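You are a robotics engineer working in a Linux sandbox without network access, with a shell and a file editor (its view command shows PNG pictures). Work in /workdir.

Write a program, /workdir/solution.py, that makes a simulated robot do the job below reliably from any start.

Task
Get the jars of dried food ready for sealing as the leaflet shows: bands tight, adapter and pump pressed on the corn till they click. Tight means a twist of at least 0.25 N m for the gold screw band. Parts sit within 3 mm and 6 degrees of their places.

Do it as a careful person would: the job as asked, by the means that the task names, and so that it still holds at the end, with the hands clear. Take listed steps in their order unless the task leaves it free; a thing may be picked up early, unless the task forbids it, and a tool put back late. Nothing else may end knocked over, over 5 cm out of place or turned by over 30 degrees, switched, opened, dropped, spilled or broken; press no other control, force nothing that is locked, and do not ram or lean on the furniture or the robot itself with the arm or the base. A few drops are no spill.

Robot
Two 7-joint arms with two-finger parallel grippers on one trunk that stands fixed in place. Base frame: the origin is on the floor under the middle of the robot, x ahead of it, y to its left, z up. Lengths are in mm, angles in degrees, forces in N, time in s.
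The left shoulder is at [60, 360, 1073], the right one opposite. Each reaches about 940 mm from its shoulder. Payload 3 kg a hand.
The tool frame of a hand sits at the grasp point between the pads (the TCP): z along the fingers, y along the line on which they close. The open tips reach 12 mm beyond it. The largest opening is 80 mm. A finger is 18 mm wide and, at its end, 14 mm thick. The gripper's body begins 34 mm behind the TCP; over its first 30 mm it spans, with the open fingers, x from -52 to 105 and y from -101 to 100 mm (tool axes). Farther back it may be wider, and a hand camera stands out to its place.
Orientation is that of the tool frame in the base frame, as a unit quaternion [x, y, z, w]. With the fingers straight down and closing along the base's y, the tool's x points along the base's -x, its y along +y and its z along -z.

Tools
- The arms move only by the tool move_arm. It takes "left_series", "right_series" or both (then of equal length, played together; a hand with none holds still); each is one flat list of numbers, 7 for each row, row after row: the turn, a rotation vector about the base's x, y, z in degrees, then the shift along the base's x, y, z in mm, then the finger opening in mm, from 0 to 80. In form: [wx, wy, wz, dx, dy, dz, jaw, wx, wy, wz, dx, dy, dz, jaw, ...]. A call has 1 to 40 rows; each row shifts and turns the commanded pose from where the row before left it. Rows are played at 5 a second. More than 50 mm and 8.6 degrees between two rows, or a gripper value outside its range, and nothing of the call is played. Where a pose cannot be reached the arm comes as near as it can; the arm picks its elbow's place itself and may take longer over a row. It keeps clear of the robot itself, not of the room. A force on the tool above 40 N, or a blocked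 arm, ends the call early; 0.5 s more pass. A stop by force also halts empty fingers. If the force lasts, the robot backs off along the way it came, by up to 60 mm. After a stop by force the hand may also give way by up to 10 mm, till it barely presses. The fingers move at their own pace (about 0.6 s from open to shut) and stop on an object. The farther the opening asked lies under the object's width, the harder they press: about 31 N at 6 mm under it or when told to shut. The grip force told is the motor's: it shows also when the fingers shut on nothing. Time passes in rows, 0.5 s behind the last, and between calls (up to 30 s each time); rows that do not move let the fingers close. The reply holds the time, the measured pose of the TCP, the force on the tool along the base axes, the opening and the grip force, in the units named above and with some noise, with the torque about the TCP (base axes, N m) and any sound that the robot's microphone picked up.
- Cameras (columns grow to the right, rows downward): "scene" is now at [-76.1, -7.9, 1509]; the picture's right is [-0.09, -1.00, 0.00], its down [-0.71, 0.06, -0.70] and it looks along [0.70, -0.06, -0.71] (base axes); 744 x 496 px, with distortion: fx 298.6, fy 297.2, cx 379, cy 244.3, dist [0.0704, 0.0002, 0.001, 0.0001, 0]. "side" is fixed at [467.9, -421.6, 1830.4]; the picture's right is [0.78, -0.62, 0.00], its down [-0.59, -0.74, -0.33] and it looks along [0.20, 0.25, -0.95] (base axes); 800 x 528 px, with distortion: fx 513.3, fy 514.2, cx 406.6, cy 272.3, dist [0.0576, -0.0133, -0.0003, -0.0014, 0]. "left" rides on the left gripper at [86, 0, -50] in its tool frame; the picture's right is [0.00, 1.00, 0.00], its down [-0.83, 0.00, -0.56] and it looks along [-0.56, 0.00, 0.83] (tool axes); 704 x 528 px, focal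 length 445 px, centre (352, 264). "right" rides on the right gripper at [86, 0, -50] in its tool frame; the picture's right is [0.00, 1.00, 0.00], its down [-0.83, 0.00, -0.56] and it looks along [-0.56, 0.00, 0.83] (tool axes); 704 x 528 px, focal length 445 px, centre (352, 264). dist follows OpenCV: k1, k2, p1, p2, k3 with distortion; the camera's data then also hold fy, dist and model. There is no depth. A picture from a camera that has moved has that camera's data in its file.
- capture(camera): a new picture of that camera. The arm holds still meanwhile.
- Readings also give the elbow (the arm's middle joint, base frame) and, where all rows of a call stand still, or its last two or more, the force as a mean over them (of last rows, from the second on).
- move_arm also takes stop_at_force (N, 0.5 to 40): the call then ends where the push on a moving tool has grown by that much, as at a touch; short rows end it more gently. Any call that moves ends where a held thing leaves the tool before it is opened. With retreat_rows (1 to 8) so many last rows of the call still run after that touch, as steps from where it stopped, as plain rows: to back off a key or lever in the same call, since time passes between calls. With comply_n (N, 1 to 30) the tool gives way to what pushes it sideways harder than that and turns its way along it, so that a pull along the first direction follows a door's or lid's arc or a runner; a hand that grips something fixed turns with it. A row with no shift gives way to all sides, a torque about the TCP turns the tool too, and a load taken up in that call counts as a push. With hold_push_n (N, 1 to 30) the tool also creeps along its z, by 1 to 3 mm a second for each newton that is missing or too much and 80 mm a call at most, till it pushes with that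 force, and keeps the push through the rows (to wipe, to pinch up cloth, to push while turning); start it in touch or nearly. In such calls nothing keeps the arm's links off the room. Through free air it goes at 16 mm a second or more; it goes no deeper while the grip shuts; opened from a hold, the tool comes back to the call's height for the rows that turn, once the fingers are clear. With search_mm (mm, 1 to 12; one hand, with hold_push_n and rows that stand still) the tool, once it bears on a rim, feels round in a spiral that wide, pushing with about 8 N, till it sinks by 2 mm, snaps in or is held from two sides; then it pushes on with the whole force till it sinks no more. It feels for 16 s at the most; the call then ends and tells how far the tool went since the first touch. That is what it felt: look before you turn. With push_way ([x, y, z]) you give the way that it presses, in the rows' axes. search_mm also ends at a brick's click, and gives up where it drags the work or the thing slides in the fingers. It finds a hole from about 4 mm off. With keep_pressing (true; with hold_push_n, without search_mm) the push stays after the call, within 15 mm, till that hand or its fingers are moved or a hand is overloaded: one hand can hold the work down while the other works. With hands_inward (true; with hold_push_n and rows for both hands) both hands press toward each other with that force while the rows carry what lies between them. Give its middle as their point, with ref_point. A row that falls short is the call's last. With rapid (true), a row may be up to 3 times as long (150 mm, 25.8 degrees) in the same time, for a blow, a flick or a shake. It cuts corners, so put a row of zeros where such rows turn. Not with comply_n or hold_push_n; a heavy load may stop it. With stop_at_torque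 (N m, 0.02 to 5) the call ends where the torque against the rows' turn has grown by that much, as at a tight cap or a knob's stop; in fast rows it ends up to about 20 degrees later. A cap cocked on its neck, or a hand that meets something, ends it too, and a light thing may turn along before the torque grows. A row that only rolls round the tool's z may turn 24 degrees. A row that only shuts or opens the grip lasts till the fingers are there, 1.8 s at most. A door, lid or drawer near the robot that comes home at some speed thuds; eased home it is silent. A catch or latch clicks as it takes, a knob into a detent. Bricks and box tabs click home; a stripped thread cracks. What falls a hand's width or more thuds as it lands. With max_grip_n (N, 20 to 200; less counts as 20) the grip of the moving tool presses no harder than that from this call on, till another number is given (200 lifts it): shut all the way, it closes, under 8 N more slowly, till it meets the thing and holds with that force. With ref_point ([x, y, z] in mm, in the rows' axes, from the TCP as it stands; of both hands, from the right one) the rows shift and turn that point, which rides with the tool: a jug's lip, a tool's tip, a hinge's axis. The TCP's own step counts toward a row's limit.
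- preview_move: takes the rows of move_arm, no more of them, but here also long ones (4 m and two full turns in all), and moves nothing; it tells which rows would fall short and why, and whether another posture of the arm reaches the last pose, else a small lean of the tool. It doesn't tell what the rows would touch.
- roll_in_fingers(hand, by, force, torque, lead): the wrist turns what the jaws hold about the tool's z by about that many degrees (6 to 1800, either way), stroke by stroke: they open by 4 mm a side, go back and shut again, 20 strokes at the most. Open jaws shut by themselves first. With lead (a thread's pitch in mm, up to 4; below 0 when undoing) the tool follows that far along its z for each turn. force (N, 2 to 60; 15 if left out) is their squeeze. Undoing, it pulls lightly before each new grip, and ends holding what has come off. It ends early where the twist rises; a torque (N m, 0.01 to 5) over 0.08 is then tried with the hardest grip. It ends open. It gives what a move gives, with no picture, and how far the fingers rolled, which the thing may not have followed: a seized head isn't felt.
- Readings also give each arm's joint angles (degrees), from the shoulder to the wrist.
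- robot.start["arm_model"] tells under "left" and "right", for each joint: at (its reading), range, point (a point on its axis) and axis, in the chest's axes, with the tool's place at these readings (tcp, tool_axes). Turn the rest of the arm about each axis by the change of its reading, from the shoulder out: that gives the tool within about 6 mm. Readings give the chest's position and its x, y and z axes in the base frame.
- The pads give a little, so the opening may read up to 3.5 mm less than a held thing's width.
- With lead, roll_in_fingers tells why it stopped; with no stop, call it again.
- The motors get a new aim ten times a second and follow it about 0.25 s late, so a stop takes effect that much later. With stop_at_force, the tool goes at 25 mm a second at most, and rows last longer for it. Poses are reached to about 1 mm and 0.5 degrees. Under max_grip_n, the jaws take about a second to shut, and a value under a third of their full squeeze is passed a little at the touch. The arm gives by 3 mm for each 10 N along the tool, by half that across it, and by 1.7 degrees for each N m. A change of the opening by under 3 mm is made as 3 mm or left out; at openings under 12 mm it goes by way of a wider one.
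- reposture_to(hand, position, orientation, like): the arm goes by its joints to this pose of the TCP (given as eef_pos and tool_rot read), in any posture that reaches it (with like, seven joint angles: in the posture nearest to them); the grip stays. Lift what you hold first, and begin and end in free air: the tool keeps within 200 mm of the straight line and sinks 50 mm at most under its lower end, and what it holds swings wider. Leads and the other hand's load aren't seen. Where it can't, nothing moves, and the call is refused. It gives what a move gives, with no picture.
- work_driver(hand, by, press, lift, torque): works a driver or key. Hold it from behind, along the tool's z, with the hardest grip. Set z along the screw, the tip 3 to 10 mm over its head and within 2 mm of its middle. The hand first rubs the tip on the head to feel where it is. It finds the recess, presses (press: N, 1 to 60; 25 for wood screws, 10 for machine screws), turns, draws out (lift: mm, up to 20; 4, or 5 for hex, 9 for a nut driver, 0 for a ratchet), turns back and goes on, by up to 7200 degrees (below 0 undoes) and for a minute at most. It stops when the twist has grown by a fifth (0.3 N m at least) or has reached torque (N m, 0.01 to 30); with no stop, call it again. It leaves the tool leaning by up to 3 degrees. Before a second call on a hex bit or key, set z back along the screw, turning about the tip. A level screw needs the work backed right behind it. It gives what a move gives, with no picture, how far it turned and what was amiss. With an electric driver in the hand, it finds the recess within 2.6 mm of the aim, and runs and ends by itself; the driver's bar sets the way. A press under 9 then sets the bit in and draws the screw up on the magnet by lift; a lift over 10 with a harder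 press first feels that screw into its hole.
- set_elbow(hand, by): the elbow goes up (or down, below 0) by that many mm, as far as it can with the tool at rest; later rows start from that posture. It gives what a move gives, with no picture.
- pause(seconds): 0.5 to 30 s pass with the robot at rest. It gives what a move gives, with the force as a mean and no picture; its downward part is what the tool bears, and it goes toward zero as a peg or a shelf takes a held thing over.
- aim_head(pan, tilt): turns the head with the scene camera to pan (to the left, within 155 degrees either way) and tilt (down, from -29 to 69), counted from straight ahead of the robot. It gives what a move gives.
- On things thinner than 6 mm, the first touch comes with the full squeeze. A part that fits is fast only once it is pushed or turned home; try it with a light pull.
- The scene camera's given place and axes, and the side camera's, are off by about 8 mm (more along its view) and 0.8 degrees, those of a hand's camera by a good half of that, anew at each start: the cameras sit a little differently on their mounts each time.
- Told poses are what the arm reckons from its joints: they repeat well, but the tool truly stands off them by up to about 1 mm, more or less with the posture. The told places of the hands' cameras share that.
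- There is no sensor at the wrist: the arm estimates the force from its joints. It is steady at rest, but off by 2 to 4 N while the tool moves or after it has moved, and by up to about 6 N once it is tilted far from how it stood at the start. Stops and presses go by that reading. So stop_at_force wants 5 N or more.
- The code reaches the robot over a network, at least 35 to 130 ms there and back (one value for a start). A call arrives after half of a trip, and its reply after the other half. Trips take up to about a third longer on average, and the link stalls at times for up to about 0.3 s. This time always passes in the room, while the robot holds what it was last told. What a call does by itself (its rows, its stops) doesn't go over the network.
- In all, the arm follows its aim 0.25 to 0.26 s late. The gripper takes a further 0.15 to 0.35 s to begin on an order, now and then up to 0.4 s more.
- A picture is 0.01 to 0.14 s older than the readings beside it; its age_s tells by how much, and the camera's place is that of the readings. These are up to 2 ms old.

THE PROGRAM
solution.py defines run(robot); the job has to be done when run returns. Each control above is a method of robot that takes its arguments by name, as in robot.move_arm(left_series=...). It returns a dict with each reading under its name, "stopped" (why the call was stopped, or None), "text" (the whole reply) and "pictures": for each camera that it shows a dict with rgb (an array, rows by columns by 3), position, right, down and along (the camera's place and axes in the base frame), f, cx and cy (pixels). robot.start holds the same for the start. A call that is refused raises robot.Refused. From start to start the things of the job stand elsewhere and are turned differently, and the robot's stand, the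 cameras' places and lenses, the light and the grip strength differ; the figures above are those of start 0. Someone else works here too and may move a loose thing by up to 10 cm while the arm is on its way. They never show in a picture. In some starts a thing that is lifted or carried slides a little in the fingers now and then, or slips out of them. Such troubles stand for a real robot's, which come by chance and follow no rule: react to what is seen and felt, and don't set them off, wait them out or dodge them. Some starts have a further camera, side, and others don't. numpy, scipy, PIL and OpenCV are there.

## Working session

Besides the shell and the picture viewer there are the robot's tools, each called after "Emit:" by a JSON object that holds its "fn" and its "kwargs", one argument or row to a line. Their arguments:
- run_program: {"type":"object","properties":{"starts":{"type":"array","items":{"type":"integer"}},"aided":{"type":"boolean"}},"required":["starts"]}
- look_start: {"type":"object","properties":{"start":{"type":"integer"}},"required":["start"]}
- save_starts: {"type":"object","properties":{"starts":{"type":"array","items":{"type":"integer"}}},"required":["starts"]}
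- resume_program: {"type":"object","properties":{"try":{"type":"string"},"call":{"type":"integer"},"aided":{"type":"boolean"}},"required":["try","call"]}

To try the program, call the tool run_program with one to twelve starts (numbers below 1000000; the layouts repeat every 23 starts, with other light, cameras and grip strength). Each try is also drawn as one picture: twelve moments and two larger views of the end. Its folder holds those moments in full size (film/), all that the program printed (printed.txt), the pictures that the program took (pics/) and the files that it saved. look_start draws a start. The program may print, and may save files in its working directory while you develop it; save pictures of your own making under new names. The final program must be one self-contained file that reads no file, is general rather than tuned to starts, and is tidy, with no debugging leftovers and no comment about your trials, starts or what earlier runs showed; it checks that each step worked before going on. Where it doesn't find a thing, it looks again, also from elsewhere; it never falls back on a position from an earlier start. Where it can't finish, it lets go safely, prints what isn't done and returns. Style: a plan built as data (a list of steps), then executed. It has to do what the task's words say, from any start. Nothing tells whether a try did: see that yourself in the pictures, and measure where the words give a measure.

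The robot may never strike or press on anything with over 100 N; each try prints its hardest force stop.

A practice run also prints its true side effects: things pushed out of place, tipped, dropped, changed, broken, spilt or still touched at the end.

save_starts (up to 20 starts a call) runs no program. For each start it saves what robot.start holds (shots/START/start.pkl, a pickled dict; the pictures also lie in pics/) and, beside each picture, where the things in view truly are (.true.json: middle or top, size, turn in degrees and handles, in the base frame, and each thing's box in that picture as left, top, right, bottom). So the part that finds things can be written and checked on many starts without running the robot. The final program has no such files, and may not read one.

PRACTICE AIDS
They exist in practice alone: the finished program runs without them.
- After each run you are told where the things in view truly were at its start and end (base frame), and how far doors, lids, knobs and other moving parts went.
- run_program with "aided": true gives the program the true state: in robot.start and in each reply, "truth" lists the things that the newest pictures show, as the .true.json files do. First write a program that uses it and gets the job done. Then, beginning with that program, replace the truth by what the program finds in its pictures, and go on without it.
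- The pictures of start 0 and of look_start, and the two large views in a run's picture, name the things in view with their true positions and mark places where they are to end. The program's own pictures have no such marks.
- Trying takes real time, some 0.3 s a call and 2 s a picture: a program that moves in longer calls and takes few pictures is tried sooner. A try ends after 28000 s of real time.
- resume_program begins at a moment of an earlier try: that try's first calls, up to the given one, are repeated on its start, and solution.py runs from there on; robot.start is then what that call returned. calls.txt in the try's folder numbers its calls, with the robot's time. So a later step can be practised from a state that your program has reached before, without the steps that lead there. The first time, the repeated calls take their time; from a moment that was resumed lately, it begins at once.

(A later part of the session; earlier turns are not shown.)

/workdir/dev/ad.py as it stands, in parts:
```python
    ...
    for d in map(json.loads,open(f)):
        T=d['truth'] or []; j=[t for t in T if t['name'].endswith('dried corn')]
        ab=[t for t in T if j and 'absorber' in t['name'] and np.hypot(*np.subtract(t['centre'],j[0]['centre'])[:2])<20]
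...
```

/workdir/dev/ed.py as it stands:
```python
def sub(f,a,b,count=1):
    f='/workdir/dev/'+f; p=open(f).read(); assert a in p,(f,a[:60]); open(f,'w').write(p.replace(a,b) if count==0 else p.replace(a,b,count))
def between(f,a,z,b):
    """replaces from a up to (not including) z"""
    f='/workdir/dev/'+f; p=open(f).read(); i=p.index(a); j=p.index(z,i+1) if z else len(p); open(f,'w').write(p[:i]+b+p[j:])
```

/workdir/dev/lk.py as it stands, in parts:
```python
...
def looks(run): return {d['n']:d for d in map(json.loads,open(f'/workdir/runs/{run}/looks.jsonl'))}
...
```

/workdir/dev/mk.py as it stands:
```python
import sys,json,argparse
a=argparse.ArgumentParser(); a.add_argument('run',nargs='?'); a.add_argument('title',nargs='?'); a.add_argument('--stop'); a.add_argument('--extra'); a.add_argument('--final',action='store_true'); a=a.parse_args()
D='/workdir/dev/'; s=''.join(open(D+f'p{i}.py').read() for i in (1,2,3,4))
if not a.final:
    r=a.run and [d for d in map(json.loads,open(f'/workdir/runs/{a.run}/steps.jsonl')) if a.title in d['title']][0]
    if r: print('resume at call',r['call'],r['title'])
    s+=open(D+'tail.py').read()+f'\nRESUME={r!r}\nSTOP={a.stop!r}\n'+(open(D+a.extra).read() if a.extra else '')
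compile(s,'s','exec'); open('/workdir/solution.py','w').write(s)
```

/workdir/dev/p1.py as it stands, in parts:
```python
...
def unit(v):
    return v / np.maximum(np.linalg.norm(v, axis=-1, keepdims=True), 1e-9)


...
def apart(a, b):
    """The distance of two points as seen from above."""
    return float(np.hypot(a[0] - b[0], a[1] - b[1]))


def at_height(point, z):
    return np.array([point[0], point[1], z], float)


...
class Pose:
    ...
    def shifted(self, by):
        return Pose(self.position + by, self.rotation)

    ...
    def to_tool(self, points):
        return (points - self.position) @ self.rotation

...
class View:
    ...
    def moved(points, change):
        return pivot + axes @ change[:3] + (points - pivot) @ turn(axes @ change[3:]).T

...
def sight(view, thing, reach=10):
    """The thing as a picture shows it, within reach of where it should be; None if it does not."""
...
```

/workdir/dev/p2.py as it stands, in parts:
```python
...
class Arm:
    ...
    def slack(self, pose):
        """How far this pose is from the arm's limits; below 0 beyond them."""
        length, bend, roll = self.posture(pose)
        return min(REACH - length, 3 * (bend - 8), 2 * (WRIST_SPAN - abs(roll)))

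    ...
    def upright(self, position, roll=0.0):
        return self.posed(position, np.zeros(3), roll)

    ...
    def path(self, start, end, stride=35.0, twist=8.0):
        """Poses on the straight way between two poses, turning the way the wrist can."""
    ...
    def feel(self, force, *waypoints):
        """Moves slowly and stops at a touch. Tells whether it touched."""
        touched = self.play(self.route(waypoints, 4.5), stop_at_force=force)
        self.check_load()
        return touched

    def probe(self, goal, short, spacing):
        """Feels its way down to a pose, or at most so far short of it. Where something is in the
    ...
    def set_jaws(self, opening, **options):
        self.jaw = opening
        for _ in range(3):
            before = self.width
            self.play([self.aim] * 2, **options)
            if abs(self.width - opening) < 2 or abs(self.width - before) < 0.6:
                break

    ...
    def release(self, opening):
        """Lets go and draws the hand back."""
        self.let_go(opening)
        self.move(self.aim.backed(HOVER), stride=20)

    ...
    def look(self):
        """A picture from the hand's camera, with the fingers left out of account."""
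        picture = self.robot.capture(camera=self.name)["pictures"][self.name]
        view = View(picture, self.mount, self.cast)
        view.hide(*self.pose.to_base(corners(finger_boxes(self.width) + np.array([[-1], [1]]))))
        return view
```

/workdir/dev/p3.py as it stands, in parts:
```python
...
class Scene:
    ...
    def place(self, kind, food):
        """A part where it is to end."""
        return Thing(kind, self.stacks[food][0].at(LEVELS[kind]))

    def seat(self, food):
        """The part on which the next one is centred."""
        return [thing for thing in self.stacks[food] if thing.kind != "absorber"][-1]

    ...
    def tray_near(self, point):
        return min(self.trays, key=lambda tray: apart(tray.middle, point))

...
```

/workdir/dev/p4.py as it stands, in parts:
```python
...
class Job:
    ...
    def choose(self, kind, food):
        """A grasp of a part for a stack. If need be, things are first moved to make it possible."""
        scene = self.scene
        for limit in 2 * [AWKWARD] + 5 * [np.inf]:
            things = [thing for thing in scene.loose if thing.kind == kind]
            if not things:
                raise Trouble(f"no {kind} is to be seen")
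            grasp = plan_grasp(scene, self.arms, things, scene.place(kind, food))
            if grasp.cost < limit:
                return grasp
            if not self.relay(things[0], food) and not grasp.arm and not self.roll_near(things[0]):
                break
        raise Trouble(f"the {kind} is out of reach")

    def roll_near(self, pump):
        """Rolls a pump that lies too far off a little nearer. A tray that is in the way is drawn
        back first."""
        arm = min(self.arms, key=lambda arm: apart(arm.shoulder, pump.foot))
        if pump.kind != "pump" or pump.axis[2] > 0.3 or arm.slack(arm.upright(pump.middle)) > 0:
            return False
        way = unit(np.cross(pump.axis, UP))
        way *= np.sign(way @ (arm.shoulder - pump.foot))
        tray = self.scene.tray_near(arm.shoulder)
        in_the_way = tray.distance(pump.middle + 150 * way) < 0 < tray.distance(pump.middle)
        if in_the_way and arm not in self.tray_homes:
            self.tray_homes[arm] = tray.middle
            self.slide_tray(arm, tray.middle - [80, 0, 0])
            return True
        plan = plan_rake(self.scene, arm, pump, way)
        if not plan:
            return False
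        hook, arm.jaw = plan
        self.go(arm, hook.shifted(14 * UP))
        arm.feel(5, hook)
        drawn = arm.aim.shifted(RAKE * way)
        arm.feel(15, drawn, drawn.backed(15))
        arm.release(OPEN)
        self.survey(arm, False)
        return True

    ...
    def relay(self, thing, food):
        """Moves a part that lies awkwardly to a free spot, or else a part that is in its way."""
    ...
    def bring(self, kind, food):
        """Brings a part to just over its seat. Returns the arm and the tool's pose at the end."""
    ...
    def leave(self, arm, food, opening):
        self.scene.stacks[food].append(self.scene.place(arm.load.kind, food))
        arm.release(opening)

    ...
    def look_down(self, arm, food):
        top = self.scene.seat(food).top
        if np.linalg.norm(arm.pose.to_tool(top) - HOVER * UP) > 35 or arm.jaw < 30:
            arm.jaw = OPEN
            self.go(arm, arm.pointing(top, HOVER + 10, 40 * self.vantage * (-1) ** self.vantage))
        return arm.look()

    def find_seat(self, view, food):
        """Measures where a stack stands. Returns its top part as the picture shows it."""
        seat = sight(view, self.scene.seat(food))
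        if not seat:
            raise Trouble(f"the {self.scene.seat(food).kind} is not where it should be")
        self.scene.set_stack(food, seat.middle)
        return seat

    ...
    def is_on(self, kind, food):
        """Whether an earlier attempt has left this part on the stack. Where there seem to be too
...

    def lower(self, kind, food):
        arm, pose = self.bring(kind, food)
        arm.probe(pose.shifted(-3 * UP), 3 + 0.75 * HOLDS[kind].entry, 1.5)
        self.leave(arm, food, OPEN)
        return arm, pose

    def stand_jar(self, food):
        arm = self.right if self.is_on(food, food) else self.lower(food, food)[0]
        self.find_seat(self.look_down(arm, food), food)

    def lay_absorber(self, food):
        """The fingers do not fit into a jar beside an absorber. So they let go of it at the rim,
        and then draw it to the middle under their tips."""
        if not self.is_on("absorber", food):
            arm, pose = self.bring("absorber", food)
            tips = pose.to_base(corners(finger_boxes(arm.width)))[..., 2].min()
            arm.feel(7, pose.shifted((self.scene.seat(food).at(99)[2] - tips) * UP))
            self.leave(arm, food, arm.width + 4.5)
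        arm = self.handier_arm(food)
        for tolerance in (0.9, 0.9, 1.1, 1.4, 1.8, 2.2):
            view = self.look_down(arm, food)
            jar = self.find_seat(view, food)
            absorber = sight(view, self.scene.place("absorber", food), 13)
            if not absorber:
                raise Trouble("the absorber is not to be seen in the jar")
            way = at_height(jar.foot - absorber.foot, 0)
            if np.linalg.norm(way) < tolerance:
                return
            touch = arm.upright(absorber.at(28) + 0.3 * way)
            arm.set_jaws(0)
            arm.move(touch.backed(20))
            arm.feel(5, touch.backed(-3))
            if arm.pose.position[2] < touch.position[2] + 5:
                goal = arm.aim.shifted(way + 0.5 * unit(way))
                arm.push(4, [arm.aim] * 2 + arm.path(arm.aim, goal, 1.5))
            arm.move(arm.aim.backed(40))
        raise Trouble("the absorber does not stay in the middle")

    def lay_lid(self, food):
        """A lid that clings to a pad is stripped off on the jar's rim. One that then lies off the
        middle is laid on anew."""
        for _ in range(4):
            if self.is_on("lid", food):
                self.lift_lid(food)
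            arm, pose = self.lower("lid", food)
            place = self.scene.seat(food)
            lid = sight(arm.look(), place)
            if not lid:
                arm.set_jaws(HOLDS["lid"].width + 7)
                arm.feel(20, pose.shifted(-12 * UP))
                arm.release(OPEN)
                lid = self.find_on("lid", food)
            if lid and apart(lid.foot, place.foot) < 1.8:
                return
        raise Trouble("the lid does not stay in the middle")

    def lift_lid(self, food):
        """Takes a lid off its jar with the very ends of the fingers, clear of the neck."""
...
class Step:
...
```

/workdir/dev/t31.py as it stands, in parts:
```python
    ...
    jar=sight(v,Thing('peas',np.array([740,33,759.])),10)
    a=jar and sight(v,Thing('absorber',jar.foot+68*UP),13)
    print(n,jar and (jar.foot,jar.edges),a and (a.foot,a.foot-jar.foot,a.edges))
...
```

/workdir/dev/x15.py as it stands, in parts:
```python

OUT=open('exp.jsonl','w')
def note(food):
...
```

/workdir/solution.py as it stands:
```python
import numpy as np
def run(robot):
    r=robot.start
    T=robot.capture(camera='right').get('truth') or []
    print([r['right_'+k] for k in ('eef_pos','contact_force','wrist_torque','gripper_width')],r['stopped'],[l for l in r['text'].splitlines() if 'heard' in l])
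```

```bash
cd /workdir && cat > dev/x17.py <<'E'

OUT=open('exp.jsonl','w')
def state():
    T=SPY.truth; j=[t for t in T if t['name'].endswith('dried corn')][0]
    g=lambda w:[np.subtract(t['centre'],j['centre']).tolist()+[t.get('tilt')] for t in T if w in t['name'] and apart(t['centre'],j['centre'])<45]
    return dict(ab=g('absorber'),lid=g('lid'))
def experiment(job,food):
    for k in range(32):
        h=(-3,1,2,3.5)[k%4]
        if job.is_on('lid',food): job.lift_lid(food)
        arm,pose=job.bring('lid',food); a=state()
        touched=arm.feel(6,pose.shifted(h*UP)); z=arm.pose.position[2]-pose.position[2]
        job.leave(arm,food,OPEN); place=job.scene.seat(food)
        lid=sight(arm.look(),place); b=state()
        print(json.dumps(dict(h=h,z=z,touched=bool(touched),a=a,b=b,off=lid and arm.pose.to_tool(lid.foot)[:2]-arm.pose.to_tool(place.foot)[:2]),default=lambda x:np.asarray(x).tolist()),file=OUT,flush=True)
        if not lid:
            arm.set_jaws(HOLDS["lid"].width + 7); arm.feel(20, pose.shifted(-12 * UP)); arm.release(OPEN)
PLAN[5:]=[s for s in PLAN[5:13] if 'corn' in s.title]+[Step('cycles',experiment,('corn',))]
ATTEMPTS=3
E
python dev/mk.py --extra x17.py 2>&1 | tail -1 || true; python dev/mk.py --extra x17.py
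```

```text
(no output)
```

Emit:
{"fn": "run_program", "kwargs": {
  "starts": [4,9,20,32,49,142],
  "aided": true
}}

```text
start 4: the program ran to its end; ended at 775 s after 507 calls; force stops 0; side effects: none; picture: runs/086_start4/film.png
truly, at the start (base frame, mm): jar holder middle [698.0, -13.0, 758.0], turned 176.0 degrees; jar of dried corn middle [570.0, 188.0, 793.0], turned -93.0 degrees; oxygen absorber middle [580.0, 390.0, 752.0], turned -90.0 degrees; gold jar lid middle [588.0, -217.0, 758.0], turned -93.0 degrees; jar of dried peas middle [591.0, 285.0, 793.0], turned -90.0 degrees; oxygen absorber middle [650.0, 390.0, 752.0], turned -90.0 degrees; gold jar lid middle [582.0, -317.0, 758.0], turned -93.0 degrees; jar of dried carrots middle [695.0, 185.0, 793.0], turned -90.0 degrees; oxygen absorber middle [778.0, 304.0, 752.0], turned -131.0 degrees; gold jar lid middle [692.0, -223.0, 758.0], turned -93.0 degrees; jar of dried beets middle [695.0, 285.0, 793.0], turned -90.0 degrees; oxygen absorber middle [837.0, 382.0, 752.0], turned 126.0 degrees; gold jar lid middle [686.0, -323.0, 758.0], turned -93.0 degrees; gold screw band middle [576.0, -417.0, 753.0], turned -93.0 degrees; gold screw band middle [680.0, -423.0, 753.0], turned -93.0 degrees; gold screw band middle [791.0, -422.0, 753.0], turned 42.0 degrees
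truly, at the end (base frame, mm): jar holder middle [678.0, -16.0, 758.0], turned 176.0 degrees; jar of dried corn middle [624.0, 44.0, 808.0], turned -104.0 degrees; oxygen absorber middle [580.0, 390.0, 752.0], turned -90.0 degrees; gold jar lid middle [588.0, -217.0, 758.0], turned -93.0 degrees; jar of dried peas middle [591.0, 285.0, 793.0], turned -90.0 degrees; oxygen absorber middle [624.0, 43.0, 835.0], turned -69.0 degrees; gold jar lid middle [582.0, -317.0, 758.0], turned -93.0 degrees; jar of dried carrots middle [695.0, 185.0, 793.0], turned -90.0 degrees; oxygen absorber middle [778.0, 304.0, 752.0], turned -131.0 degrees; gold jar lid middle [692.0, -223.0, 758.0], turned -93.0 degrees; jar of dried beets middle [695.0, 285.0, 793.0], turned -90.0 degrees; oxygen absorber middle [837.0, 382.0, 752.0], turned 126.0 degrees; gold jar lid middle [625.0, 44.0, 857.0], turned -27.0 degrees; gold screw band middle [576.0, -417.0, 753.0], turned -93.0 degrees; gold screw band middle [680.0, -423.0, 753.0], turned -93.0 degrees; gold screw band middle [791.0, -422.0, 753.0], turned 42.0 degrees
The jars are ready for sealing.

start 9: the program ran to its end; ended at 777 s after 510 calls; force stops 0; side effects: none; picture: runs/086_start9/film.png
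truly, at the start (base frame, mm): jar holder middle [729.0, 35.0, 758.0], turned -100.0 degrees; jar of dried corn middle [604.0, 238.0, 793.0], turned -88.0 degrees; oxygen absorber middle [596.0, 462.0, 752.0], turned 77.0 degrees; gold jar lid middle [574.0, -177.0, 758.0], turned -88.0 degrees; jar of dried peas middle [614.0, 339.0, 793.0], turned -98.0 degrees; oxygen absorber middle [665.0, 429.0, 752.0], turned 136.0 degrees; gold jar lid middle [578.0, -277.0, 758.0], turned -88.0 degrees; jar of dried carrots middle [708.0, 241.0, 793.0], turned -88.0 degrees; oxygen absorber middle [737.0, 475.0, 752.0], turned 97.0 degrees; gold jar lid middle [678.0, -173.0, 758.0], turned -88.0 degrees; jar of dried beets middle [705.0, 341.0, 793.0], turned -88.0 degrees; oxygen absorber middle [829.0, 431.0, 752.0], turned 154.0 degrees; gold jar lid middle [682.0, -273.0, 758.0], turned -88.0 degrees; gold screw band middle [581.0, -377.0, 753.0], turned -88.0 degrees; gold screw band middle [685.0, -373.0, 753.0], turned -88.0 degrees; gold screw band middle [783.0, -309.0, 753.0], turned -46.0 degrees
truly, at the end (base frame, mm): jar holder middle [639.0, 35.0, 758.0], turned -99.0 degrees; jar of dried corn middle [576.0, -13.0, 808.0], turned -114.0 degrees; oxygen absorber middle [576.0, -13.0, 835.0], turned 93.0 degrees; gold jar lid middle [574.0, -177.0, 758.0], turned -88.0 degrees; jar of dried peas middle [614.0, 339.0, 793.0], turned -98.0 degrees; oxygen absorber middle [665.0, 429.0, 752.0], turned 136.0 degrees; gold jar lid middle [578.0, -277.0, 758.0], turned -88.0 degrees; jar of dried carrots middle [708.0, 241.0, 793.0], turned -88.0 degrees; oxygen absorber middle [737.0, 475.0, 752.0], turned 97.0 degrees; gold jar lid middle [678.0, -173.0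, 758.0], turned -88.0 degrees; jar of dried beets middle [705.0, 341.0, 793.0], turned -88.0 degrees; oxygen absorber middle [829.0, 431.0, 752.0], turned 154.0 degrees; gold jar lid middle [577.0, -14.0, 857.0], turned -5.0 degrees; gold screw band middle [581.0, -377.0, 753.0], turned -88.0 degrees; gold screw band middle [685.0, -373.0, 753.0], turned -88.0 degrees; gold screw band middle [783.0, -309.0, 753.0], turned -46.0 degrees
The jars are ready for sealing.

start 20: the program ran to its end; ended at 1764 s after 1048 calls; force stops 0; side effects: none; picture: runs/086_start20/film.png
truly, at the start (base frame, mm): jar holder middle [712.0, -120.0, 758.0], turned -7.0 degrees; jar of dried corn middle [535.0, 71.0, 793.0], turned -109.0 degrees; oxygen absorber middle [530.0, 290.0, 752.0], turned -90.0 degrees; gold jar lid middle [541.0, -325.0, 758.0], turned -90.0 degrees; jar of dried peas middle [533.0, 200.0, 793.0], turned -46.0 degrees; oxygen absorber middle [588.0, 311.0, 752.0], turned 167.0 degrees; gold jar lid middle [541.0, -425.0, 758.0], turned -90.0 degrees; jar of dried carrots middle [645.0, 85.0, 793.0], turned -90.0 degrees; oxygen absorber middle [722.0, 218.0, 752.0], turned 169.0 degrees; gold jar lid middle [645.0, -325.0, 758.0], turned -90.0 degrees; jar of dried beets middle [645.0, 185.0, 793.0], turned -90.0 degrees; oxygen absorber middle [742.0, 301.0, 752.0], turned -116.0 degrees; gold jar lid middle [645.0, -425.0, 758.0], turned -90.0 degrees; gold screw band middle [541.0, -525.0, 753.0], turned -90.0 degrees; gold screw band middle [645.0, -525.0, 753.0], turned -90.0 degrees; gold screw band middle [746.0, -451.0, 753.0], turned -139.0 degrees
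truly, at the end (base frame, mm): jar holder middle [684.0, -109.0, 758.0], turned -8.0 degrees; jar of dried corn middle [735.0, -170.0, 808.0], turned -89.0 degrees; oxygen absorber middle [530.0, 290.0, 752.0], turned -90.0 degrees; gold jar lid middle [541.0, -325.0, 758.0], turned -90.0 degrees; jar of dried peas middle [533.0, 200.0, 793.0], turned -46.0 degrees; oxygen absorber middle [588.0, 311.0, 752.0], turned 167.0 degrees; gold jar lid middle [541.0, -425.0, 758.0], turned -90.0 degrees; jar of dried carrots middle [645.0, 85.0, 793.0], turned -90.0 degrees; oxygen absorber middle [722.0, 218.0, 752.0], turned 169.0 degrees; gold jar lid middle [645.0, -325.0, 758.0], turned -90.0 degrees; jar of dried beets middle [645.0, 185.0, 793.0], turned -90.0 degrees; oxygen absorber middle [742.0, -163.0, 835.0], turned -60.0 degrees; gold jar lid middle [735.0, -170.0, 857.0], turned 101.0 degrees; gold screw band middle [541.0, -525.0, 753.0], turned -90.0 degrees; gold screw band middle [645.0, -525.0, 753.0], turned -90.0 degrees; gold screw band middle [746.0, -451.0, 753.0], turned -139.0 degrees
bring the holder within reach: the fingers met something on their way in
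cycles: the lid slipped out of the fingers
Not to be seen: lid
cycles: the lid slipped out of the fingers
Not to be seen: lid
The jars are ready for sealing.

start 32: the program ran to its end; ended at 747 s after 507 calls; force stops 0; side effects: none; picture: runs/086_start32/film.png
truly, at the start (base frame, mm): jar holder middle [729.0, 35.0, 758.0], turned -100.0 degrees; jar of dried corn middle [604.0, 238.0, 793.0], turned -89.0 degrees; oxygen absorber middle [596.0, 462.0, 752.0], turned 77.0 degrees; gold jar lid middle [574.0, -177.0, 758.0], turned -88.0 degrees; jar of dried peas middle [614.0, 339.0, 793.0], turned -98.0 degrees; oxygen absorber middle [665.0, 428.0, 752.0], turned 136.0 degrees; gold jar lid middle [577.0, -277.0, 758.0], turned -88.0 degrees; jar of dried carrots middle [708.0, 240.0, 793.0], turned -89.0 degrees; oxygen absorber middle [737.0, 475.0, 752.0], turned 97.0 degrees; gold jar lid middle [678.0, -173.0, 758.0], turned -88.0 degrees; jar of dried beets middle [705.0, 340.0, 793.0], turned -89.0 degrees; oxygen absorber middle [829.0, 431.0, 752.0], turned 153.0 degrees; gold jar lid middle [681.0, -273.0, 758.0], turned -88.0 degrees; gold screw band middle [581.0, -377.0, 753.0], turned -88.0 degrees; gold screw band middle [685.0, -373.0, 753.0], turned -88.0 degrees; gold screw band middle [783.0, -310.0, 753.0], turned -46.0 degrees
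truly, at the end (base frame, mm): jar holder middle [639.0, 35.0, 758.0], turned -99.0 degrees; jar of dried corn middle [576.0, -13.0, 808.0], turned -117.0 degrees; oxygen absorber middle [575.0, -14.0, 835.0], turned 89.0 degrees; gold jar lid middle [574.0, -177.0, 758.0], turned -88.0 degrees; jar of dried peas middle [614.0, 339.0, 793.0], turned -98.0 degrees; oxygen absorber middle [665.0, 428.0, 752.0], turned 136.0 degrees; gold jar lid middle [577.0, -277.0, 758.0], turned -88.0 degrees; jar of dried carrots middle [708.0, 240.0, 793.0], turned -89.0 degrees; oxygen absorber middle [737.0, 475.0, 752.0], turned 97.0 degrees; gold jar lid middle [678.0, -173.0, 758.0], turned -88.0 degrees; jar of dried beets middle [705.0, 340.0, 793.0], turned -89.0 degrees; oxygen absorber middle [829.0, 431.0, 752.0], turned 153.0 degrees; gold jar lid middle [576.0, -14.0, 857.0], turned -157.0 degrees; gold screw band middle [581.0, -377.0, 753.0], turned -88.0 degrees; gold screw band middle [685.0, -373.0, 753.0], turned -88.0 degrees; gold screw band middle [783.0, -310.0, 753.0], turned -46.0 degrees
The jars are ready for sealing.

start 49: the program ran to its end; ended at 1012 s after 642 calls; force stops 0; side effects: none; picture: runs/086_start49/film.png
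truly, at the start (base frame, mm): jar holder middle [709.0, -174.0, 758.0], turned -84.0 degrees; jar of dried corn middle [591.0, 35.0, 793.0], turned -90.0 degrees; oxygen absorber middle [510.0, 120.0, 748.0], turned -62.0 degrees; gold jar lid middle [592.0, -371.0, 758.0], turned -92.0 degrees; jar of dried peas middle [591.0, 135.0, 793.0], turned -90.0 degrees; oxygen absorber middle [579.0, 224.0, 752.0], turned -93.0 degrees; gold jar lid middle [589.0, -471.0, 758.0], turned -92.0 degrees; jar of dried carrots middle [695.0, 35.0, 793.0], turned -90.0 degrees; oxygen absorber middle [720.0, 240.0, 752.0], turned -90.0 degrees; gold jar lid middle [696.0, -374.0, 758.0], turned -92.0 degrees; jar of dried beets middle [695.0, 135.0, 793.0], turned -90.0 degrees; oxygen absorber middle [820.0, 221.0, 752.0], turned 59.0 degrees; gold jar lid middle [693.0, -474.0, 758.0], turned -92.0 degrees; gold screw band middle [586.0, -571.0, 753.0], turned -92.0 degrees; gold screw band middle [690.0, -574.0, 753.0], turned -92.0 degrees; gold screw band middle [803.0, -533.0, 753.0], turned -167.0 degrees
truly, at the end (base frame, mm): jar holder middle [629.0, -164.0, 758.0], turned -84.0 degrees; jar of dried corn middle [582.0, -228.0, 808.0], turned 151.0 degrees; oxygen absorber middle [510.0, 120.0, 748.0], turned -62.0 degrees; gold jar lid middle [592.0, -371.0, 758.0], turned -92.0 degrees; jar of dried peas middle [591.0, 135.0, 793.0], turned -90.0 degrees; oxygen absorber middle [579.0, 224.0, 752.0], turned -93.0 degrees; gold jar lid middle [582.0, -228.0, 857.0], turned 146.0 degrees; jar of dried carrots middle [649.0, 53.0, 793.0], turned -90.0 degrees; oxygen absorber middle [582.0, -228.0, 835.0], turned -109.0 degrees; gold jar lid middle [696.0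, -374.0, 758.0], turned -92.0 degrees; jar of dried beets middle [695.0, 135.0, 793.0], turned -90.0 degrees; oxygen absorber middle [820.0, 221.0, 752.0], turned 59.0 degrees; gold jar lid middle [652.0, -171.0, 772.0], turned 170.0 degrees; gold screw band middle [586.0, -571.0, 753.0], turned -92.0 degrees; gold screw band middle [690.0, -574.0, 753.0], turned -92.0 degrees; gold screw band middle [803.0, -533.0, 753.0], turned -167.0 degrees
cycles: the lid slipped out of the fingers
Not to be seen: lid
The jars are ready for sealing.

start 142: the program ran to its end; ended at 838 s after 531 calls; force stops 0; side effects: none; picture: runs/086_start142/film.png
truly, at the start (base frame, mm): jar holder middle [698.0, -13.0, 758.0], turned 176.0 degrees; jar of dried corn middle [570.0, 188.0, 793.0], turned -93.0 degrees; oxygen absorber middle [580.0, 390.0, 752.0], turned -90.0 degrees; gold jar lid middle [588.0, -217.0, 758.0], turned -93.0 degrees; jar of dried peas middle [591.0, 285.0, 793.0], turned -90.0 degrees; oxygen absorber middle [650.0, 390.0, 752.0], turned -90.0 degrees; gold jar lid middle [582.0, -317.0, 758.0], turned -93.0 degrees; jar of dried carrots middle [695.0, 185.0, 793.0], turned -90.0 degrees; oxygen absorber middle [778.0, 304.0, 752.0], turned -131.0 degrees; gold jar lid middle [692.0, -223.0, 758.0], turned -93.0 degrees; jar of dried beets middle [695.0, 285.0, 793.0], turned -90.0 degrees; oxygen absorber middle [837.0, 382.0, 752.0], turned 126.0 degrees; gold jar lid middle [686.0, -323.0, 758.0], turned -93.0 degrees; gold screw band middle [576.0, -417.0, 753.0], turned -93.0 degrees; gold screw band middle [680.0, -423.0, 753.0], turned -93.0 degrees; gold screw band middle [791.0, -422.0, 753.0], turned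 42.0 degrees
truly, at the end (base frame, mm): jar holder middle [677.0, -16.0, 758.0], turned 176.0 degrees; jar of dried corn middle [624.0, 42.0, 808.0], turned -134.0 degrees; oxygen absorber middle [580.0, 390.0, 752.0], turned -90.0 degrees; gold jar lid middle [588.0, -217.0, 758.0], turned -93.0 degrees; jar of dried peas middle [591.0, 285.0, 793.0], turned -90.0 degrees; oxygen absorber middle [626.0, 36.0, 835.0], turned -77.0 degrees; gold jar lid middle [582.0, -317.0, 758.0], turned -93.0 degrees; jar of dried carrots middle [695.0, 185.0, 793.0], turned -90.0 degrees; oxygen absorber middle [778.0, 304.0, 752.0], turned -131.0 degrees; gold jar lid middle [692.0, -223.0, 758.0], turned -93.0 degrees; jar of dried beets middle [695.0, 285.0, 793.0], turned -90.0 degrees; oxygen absorber middle [837.0, 382.0, 752.0], turned 126.0 degrees; gold jar lid middle [624.0, 42.0, 857.0], turned -85.0 degrees; gold screw band middle [576.0, -417.0, 753.0], turned -93.0 degrees; gold screw band middle [680.0, -423.0, 753.0], turned -93.0 degrees; gold screw band middle [791.0, -422.0, 753.0], turned 42.0 degrees
stand the corn in the holder: the corn is not to be seen where it was
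The jars are ready for sealing.
```

```bash
cd /workdir; cat > dev/t34.py <<'E'
import json,glob,sys,numpy as np,collections
S=collections.defaultdict(list)
for f in sorted(glob.glob(f'/workdir/runs/{sys.argv[1]}*/exp.jsonl')):
    last=None
    for i,d in enumerate(map(json.loads,open(f))):
        A=lambda s: complex(*s['ab'][0][:2]) if s['ab'] else np.nan
        dr=abs(A(d['b'])-A(d['a'])); lift=abs(A(d['a'])-last) if last is not None else 0; last=A(d['b'])
        off=np.hypot(*d['off']) if d['off'] else 99
        S[d['h']].append((dr,off,d['z'],d['touched'],*(d['off'] or (0,0))))
        if dr>1.5 or lift>1.5 or off>1.8: print(f.split('/')[-2],i,'h',d['h'],'z %.1f drift %.1f lift %.1f off %.1f'%(d['z'],dr,lift,off),np.round(d['off'] or 0,1),d['b']['lid'])
for h,v in S.items():
    v=np.array(v,float); print(h,len(v),'drift rms %.2f max %.1f'%(np.sqrt(np.nanmean(v[:,0]**2)),np.nanmax(v[:,0])),'off',np.percentile(v[:,1],[50,90,100]).round(1),'z %.1f touched %.2f'%(v[:,2].mean(),v[:,3].mean()),v[:,4:].mean(0).round(2),v[:,4:].std(0).round(2))
E
python dev/t34.py 086; grep -B3 "TROUBLE" runs/086_start20/log.txt runs/086_start49/log.txt | cut -c1-190
```

```text
086_start142 27 h 3.5 z 3.8 drift 0.0 lift 6.3 off 0.5 [-0.5 -0. ] [[1.0, 0.0, 49.0, 0]]
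086_start20 4 h -3 z 0.0 drift 0.0 lift 11.7 off 0.8 [-0.7 -0.3] [[0.0, 1.0, 49.0, 0]]
086_start20 27 h 2 z 2.5 drift 0.0 lift 5.1 off 0.5 [ 0.4 -0.3] [[0.0, -1.0, 49.0, 0]]
086_start32 4 h -3 z 1.5 drift 0.0 lift 0.0 off 2.1 [-1.5 -1.5] [[0.0, 0.0, 49.0, 0]]
086_start32 5 h 1 z 2.2 drift 0.0 lift 0.0 off 3.1 [-2.5 -1.7] [[0.0, 1.0, 49.0, 0]]
-3 59 drift rms 0.29 max 1.4 off [0.5 0.9 2.1] z 0.2 touched 0.93 [-0.19 -0.08] [0.46 0.38]
1 57 drift rms 0.00 max 0.0 off [0.4 0.9 3.1] z 1.1 touched 0.00 [-0.07  0.05] [0.54 0.37]
2 56 drift rms 0.00 max 0.0 off [0.5 1.1 1.5] z 2.0 touched 0.00 [-0.09 -0.01] [0.55 0.3 ]
3.5 56 drift rms 0.00 max 0.0 off [0.4 1.  1.6] z 3.6 touched 0.00 [ 0.04 -0.07] [0.49 0.29]
runs/086_start20/log.txt-   sight peas ring [ 648.6 -165.5  768.2] tilt 0.0@-41 e0.82 c1.00  moved [ 0.3  1.5 -0. ]
runs/086_start20/log.txt-   sight carrots ring [663.1 -52.2 768.3] tilt 0.0@-145 e1.00 c1.00  moved [0.4 1.2 0. ]
runs/086_start20/log.txt- #49 135s r move23 stop_at_force=8 [ 656.1 -109.3  789.8] F [0 2 1] Tz 0.08 w 64.3 j3 7 ey -277 row 22 (right): TOUCH as was asked; the comman
runs/086_start20/log.txt:   !! TROUBLE the fingers met something on their way in
--
runs/086_start20/log.txt- #373 640s r move2 max_grip_n=20 [ 733.3 -169.2  867.4] F [-1  1 -1] Tz -0.08 w 66.0 j3 24 ey -346 
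runs/086_start20/log.txt- #374 641s r move2 max_grip_n=20 [ 733.3 -169.2  867.4] F [-1  1 -1] Tz -0.09 w 66.0 j3 24 ey -346 
runs/086_start20/log.txt- #375 642s r move4 [ 738.8 -161.   931.5] F [ 1  1 -1] Tz -0.03 w 59.5 j3 24 ey -339 row 4 (right): the held thing left the tool; t
runs/086_start20/log.txt:   !! TROUBLE the lid slipped out of the fingers
--
runs/086_start20/log.txt- #572 1007s r move2 max_grip_n=20 [ 735.5 -168.9  866.8] F [ 1  0 -2] Tz -0.07 w 66.0 j3 8 ey -306 
runs/086_start20/log.txt- #573 1008s r move2 max_grip_n=20 [ 735.5 -168.9  866.8] F [ 1  0 -2] Tz -0.09 w 66.0 j3 8 ey -306 
runs/086_start20/log.txt- #574 1009s r move5 [ 739.9 -160.2  932.8] F [ 0  0 -1] Tz 0.14 w 53.0 j3 12 ey -315 row 5 (right): the held thing left the tool; t
runs/086_start20/log.txt:   !! TROUBLE the lid slipped out of the fingers
--
runs/086_start49/log.txt-   sight corn [ 582.  -227.2  808. ] tilt 0.0@-147 e0.89 c0.16 err [-0.  -0.2 -0. ] moved [ 0.2 -0.1 -0. ]
runs/086_start49/log.txt-   sight corn [ 582.  -227.2  808. ] tilt 0.0@-147 e0.89 c0.16 err [-0.  -0.2 -0. ] moved [ 0.2 -0.1 -0. ]
runs/086_start49/log.txt- #164 308s r move4 [ 582.2 -227.3  883. ] F [ 2  0 -1] Tz 0.06 w 52.8 j3 14 ey -340 row 4 (right): the held thing left the tool; t
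runs/086_start49/log.txt:   !! TROUBLE the lid slipped out of the fingers
```

```bash
cd /workdir
python - <<'E'
import sys; sys.path.insert(0,'dev')
from ed import *
between('p4.py','    def lower(self, kind, food):','    def lay_absorber','''    def stand_jar(self, food):
        arm = self.right
        if not self.is_on(food, food):
            arm, pose = self.bring(food, food)
            arm.probe(pose.shifted(-3 * UP), 3 + 0.75 * HOLDS[food].entry, 1.5)
            self.leave(arm, food, OPEN)
        self.find_seat(self.look_down(arm, food), food)

''')
sub('p4.py','''        """A lid that clings to a pad is stripped off on the jar's rim. One that then lies off the
        middle is laid on anew."""''','''        """A lid is let go just over the jar, so as not to jolt it. One that clings to a pad is
        stripped off on the jar's rim, and one that lies off the middle is laid on anew."""''')
sub('p4.py','''            arm, pose = self.lower("lid", food)
''','''            arm, pose = self.bring("lid", food)
            arm.feel(6, pose.shifted(2 * UP))
            self.leave(arm, food, OPEN)
''')
between('p4.py','    def roll_near(self, pump):','        way = unit(np.cross(pump.axis, UP))','''    def roll_near(self):
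        """Rolls a pump that lies too far off nearer, till the fingers can get well round it.
        Tells whether anything was moved."""
        for strokes in range(8):
            if not any(self.rake(thing) for thing in self.scene.loose if thing.kind == "pump"):
                break
        return strokes > 0

    def rake(self, pump):
        """Makes one stroke, if that is needed and can be done. A tray that is in the way is drawn
        back instead."""
        arm = min(self.arms, key=lambda arm: apart(arm.shoulder, pump.foot))
        if pump.axis[2] > 0.3 or arm.slack(arm.upright(pump.middle)) > -25:
            return False
''')
sub('p4.py','''            if not self.relay(things[0], food) and not grasp.arm and not self.roll_near(things[0]):
                break
''','''            if not (self.relay(things[0], food) or grasp.arm or kind == "pump" and self.roll_near()):
                break
''')
E
sed -n '/def choose/,/def slide_tray/p' dev/p4.py; cat dev/ev.py; ls runs/079_start134 runs/079_start134/film
```

```text
    def choose(self, kind, food):
        """A grasp of a part for a stack. If need be, things are first moved to make it possible."""
        scene = self.scene
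        for limit in 2 * [AWKWARD] + 5 * [np.inf]:
            things = [thing for thing in scene.loose if thing.kind == kind]
            if not things:
                raise Trouble(f"no {kind} is to be seen")
            grasp = plan_grasp(scene, self.arms, things, scene.place(kind, food))
            if grasp.cost < limit:
                return grasp
            if not (self.relay(things[0], food) or grasp.arm or kind == "pump" and self.roll_near()):
                break
        raise Trouble(f"the {kind} is out of reach")

    def roll_near(self):
        """Rolls a pump that lies too far off nearer, till the fingers can get well round it.
        Tells whether anything was moved."""
        for strokes in range(8):
            if not any(self.rake(thing) for thing in self.scene.loose if thing.kind == "pump"):
                break
        return strokes > 0

    def rake(self, pump):
        """Makes one stroke, if that is needed and can be done. A tray that is in the way is drawn
        back instead."""
        arm = min(self.arms, key=lambda arm: apart(arm.shoulder, pump.foot))
        if pump.axis[2] > 0.3 or arm.slack(arm.upright(pump.middle)) > -25:
            return False
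        way = unit(np.cross(pump.axis, UP))
        way *= np.sign(way @ (arm.shoulder - pump.foot))
        tray = self.scene.tray_near(arm.shoulder)
        in_the_way = tray.distance(pump.middle + 150 * way) < 0 < tray.distance(pump.middle)
        if in_the_way and arm not in self.tray_homes:
            self.tray_homes[arm] = tray.middle
            self.slide_tray(arm, tray.middle - [80, 0, 0])
            return True
        plan = plan_rake(self.scene, arm, pump, way)
        if not plan:
            return False
        hook, arm.jaw = plan
        self.go(arm, hook.shifted(14 * UP))
        arm.feel(5, hook)
        drawn = arm.aim.shifted(RAKE * way)
        arm.feel(15, drawn, drawn.backed(15))
        arm.release(OPEN)
        self.survey(arm, False)
        return True

    def slide_tray(self, arm, goal):
"""end state of aided runs, from the last truth seen of each stack"""
import sys,glob,json,numpy as np
for run in sorted(sum([glob.glob(f'/workdir/runs/{p}*') for p in sys.argv[1:]],[])):
    R={}
    for d in map(json.loads,open(run+'/looks.jsonl')):
        for j in d['truth']:
            if 'dried' in j['name']:
                for a in d['truth']:
                    e=np.subtract(a['centre'],j['centre'])
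                    if a is not j and np.hypot(*e[:2])<20 and 0<e[2]<60: R[a['name'].split()[-1][:3],j['name'][13:]]=np.hypot(*e[:2])
    log=open(run+'/log.txt').read().splitlines()
    print(run.split('/')[-1],*[k+' '+','.join('%.1f'%v for (q,f),v in R.items() if q==k) for k in ('abs','lid')],'T',*[('|' if ', 8) ' in l and '24,' not in l else l.split()[-1]) for l in log if 'twist (' in l])
runs/079_start134:
calls.txt
film
film.png
pics
printed.txt
solution.py

runs/079_start134/film:
00_0s.png
01_29s.png
02_82s.png
03_127s.png
04_163s.png
05_230s.png
06_290s.png
07_402s.png
08_503s.png
09_632s.png
10_887s.png
11_952s.png
```

```bash
cd /workdir && python - <<'E'
import sys; sys.path.insert(0,'dev')
from ed import *
sub('p4.py','''            if not (self.relay(things[0], food) or grasp.arm or kind == "pump" and self.roll_near()):
''','''            if not (self.relay(things[0], food) or grasp.arm or self.roll_near(kind)):
''')
between('p4.py','    def roll_near(self):','        tray = self.scene.tray_near(arm.shoulder)\n        in_the_way','''    def roll_near(self, kind):
        """Rolls a part that lies too far off nearer, till the fingers can get well round it.
        Tells whether anything was moved."""
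        for strokes in range(8):
            if not any(self.rake(thing) for thing in self.scene.loose if thing.kind == kind):
                break
        return strokes > 0

    def rake(self, pump):
        """Makes one stroke at a lying pump, if that brings it nearer. A tray that is in the way is
        drawn back instead."""
        arm = min(self.arms, key=lambda arm: apart(arm.shoulder, pump.foot))
        way = np.cross(pump.axis, UP)
        gain = way @ unit(at_height(arm.shoulder - pump.middle, 0))
        if pump.kind != "pump" or abs(gain) < 0.3 or arm.slack(arm.upright(pump.middle)) > -25:
            return False
        way = unit(gain * way)
''')
E
python dev/mk.py; cat > dev/t35.py <<'E'
import sys,glob,json,numpy as np
R=[]
for run in sorted(sum([glob.glob(f'/workdir/runs/{p}*') for p in sys.argv[1:]],[])):
    H={}
    for d in map(json.loads,open(run+'/looks.jsonl')):
        for j in d['truth']:
            if 'dried' in j['name']:
                for a in d['truth']:
                    e=np.subtract(a['centre'],j['centre'])
                    if 'absorber' in a['name'] and np.hypot(*e[:2])<20 and 0<e[2]<40: H[j['name'][13:]]=e[:2]
    print(run[-12:],*[f'{k[:4]} {v}' for k,v in H.items()])
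E
python dev/t35.py 077 078 056
```

```text
/056_start40 peas [ 0. -1.] corn [ 0. -2.] carr [1. 0.] beet [1. 0.]
/056_start41 peas [1. 1.] corn [-1.  0.] carr [0. 0.] beet [2. 0.]
/056_start49 peas [0. 0.] corn [ 2. -1.] carr [0. 2.] beet [0. 0.]
/056_start50 peas [0. 1.] corn [0. 0.] carr [0. 0.] beet [ 1. -1.]
/056_start53 peas [-1.  0.] corn [0. 0.] carr [0. 2.] beet [1. 0.]
/056_start54 peas [0. 0.] corn [-2.  0.] carr [1. 0.] beet [0. 0.]
/056_start65 peas [ 1. -1.] corn [0. 1.] carr [0. 1.] beet [0. 0.]
/056_start66 peas [1. 0.] corn [ 0. -2.] carr [ 0. -1.] beet [1. 1.]
077_start125 peas [0. 0.] corn [-1.  0.] carr [0. 0.] beet [ 0. -1.]
077_start127 peas [0. 2.] corn [0. 1.] carr [0. 0.] beet [0. 0.]
/077_start13 peas [0. 0.] corn [0. 0.] carr [0. 0.] beet [0. 0.]
077_start131 peas [-1.  0.] corn [ 1. -1.] carr [0. 0.] beet [1. 0.]
/077_start20 peas [1. 1.] corn [-1.  1.] carr [ 0. -1.] beet [0. 0.]
/077_start32 peas [0. 1.] corn [0. 0.] carr [ 0. -1.] beet [-1.  0.]
/077_start35 peas [1. 0.] corn [1. 0.] carr [ 0. -1.] beet [0. 0.]
/077_start46 peas [0. 0.] corn [0. 0.] carr [ 0. -1.] beet [2. 0.]
/077_start49 peas [0. 0.] corn [1. 0.] carr [ 0. -1.] beet [-1.  0.]
/077_start54 peas [0. 0.] corn [ 0. -1.] carr [0. 0.] beet [ 1. -1.]
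/078_start20 peas [0. 0.] corn [0. 1.] carr [-1.  0.] beet [1. 1.]
/078_start32 peas [0. 1.] corn [-1. -1.] carr [ 1. -5.] beet [ 0. -1.]
/078_start46 peas [0. 0.] corn [0. 0.] carr [ 0. -1.] beet [-1.  1.]
/078_start54 peas [-1.  1.] corn [ 0. -1.] carr [0. 0.] beet [-1.  1.]
```

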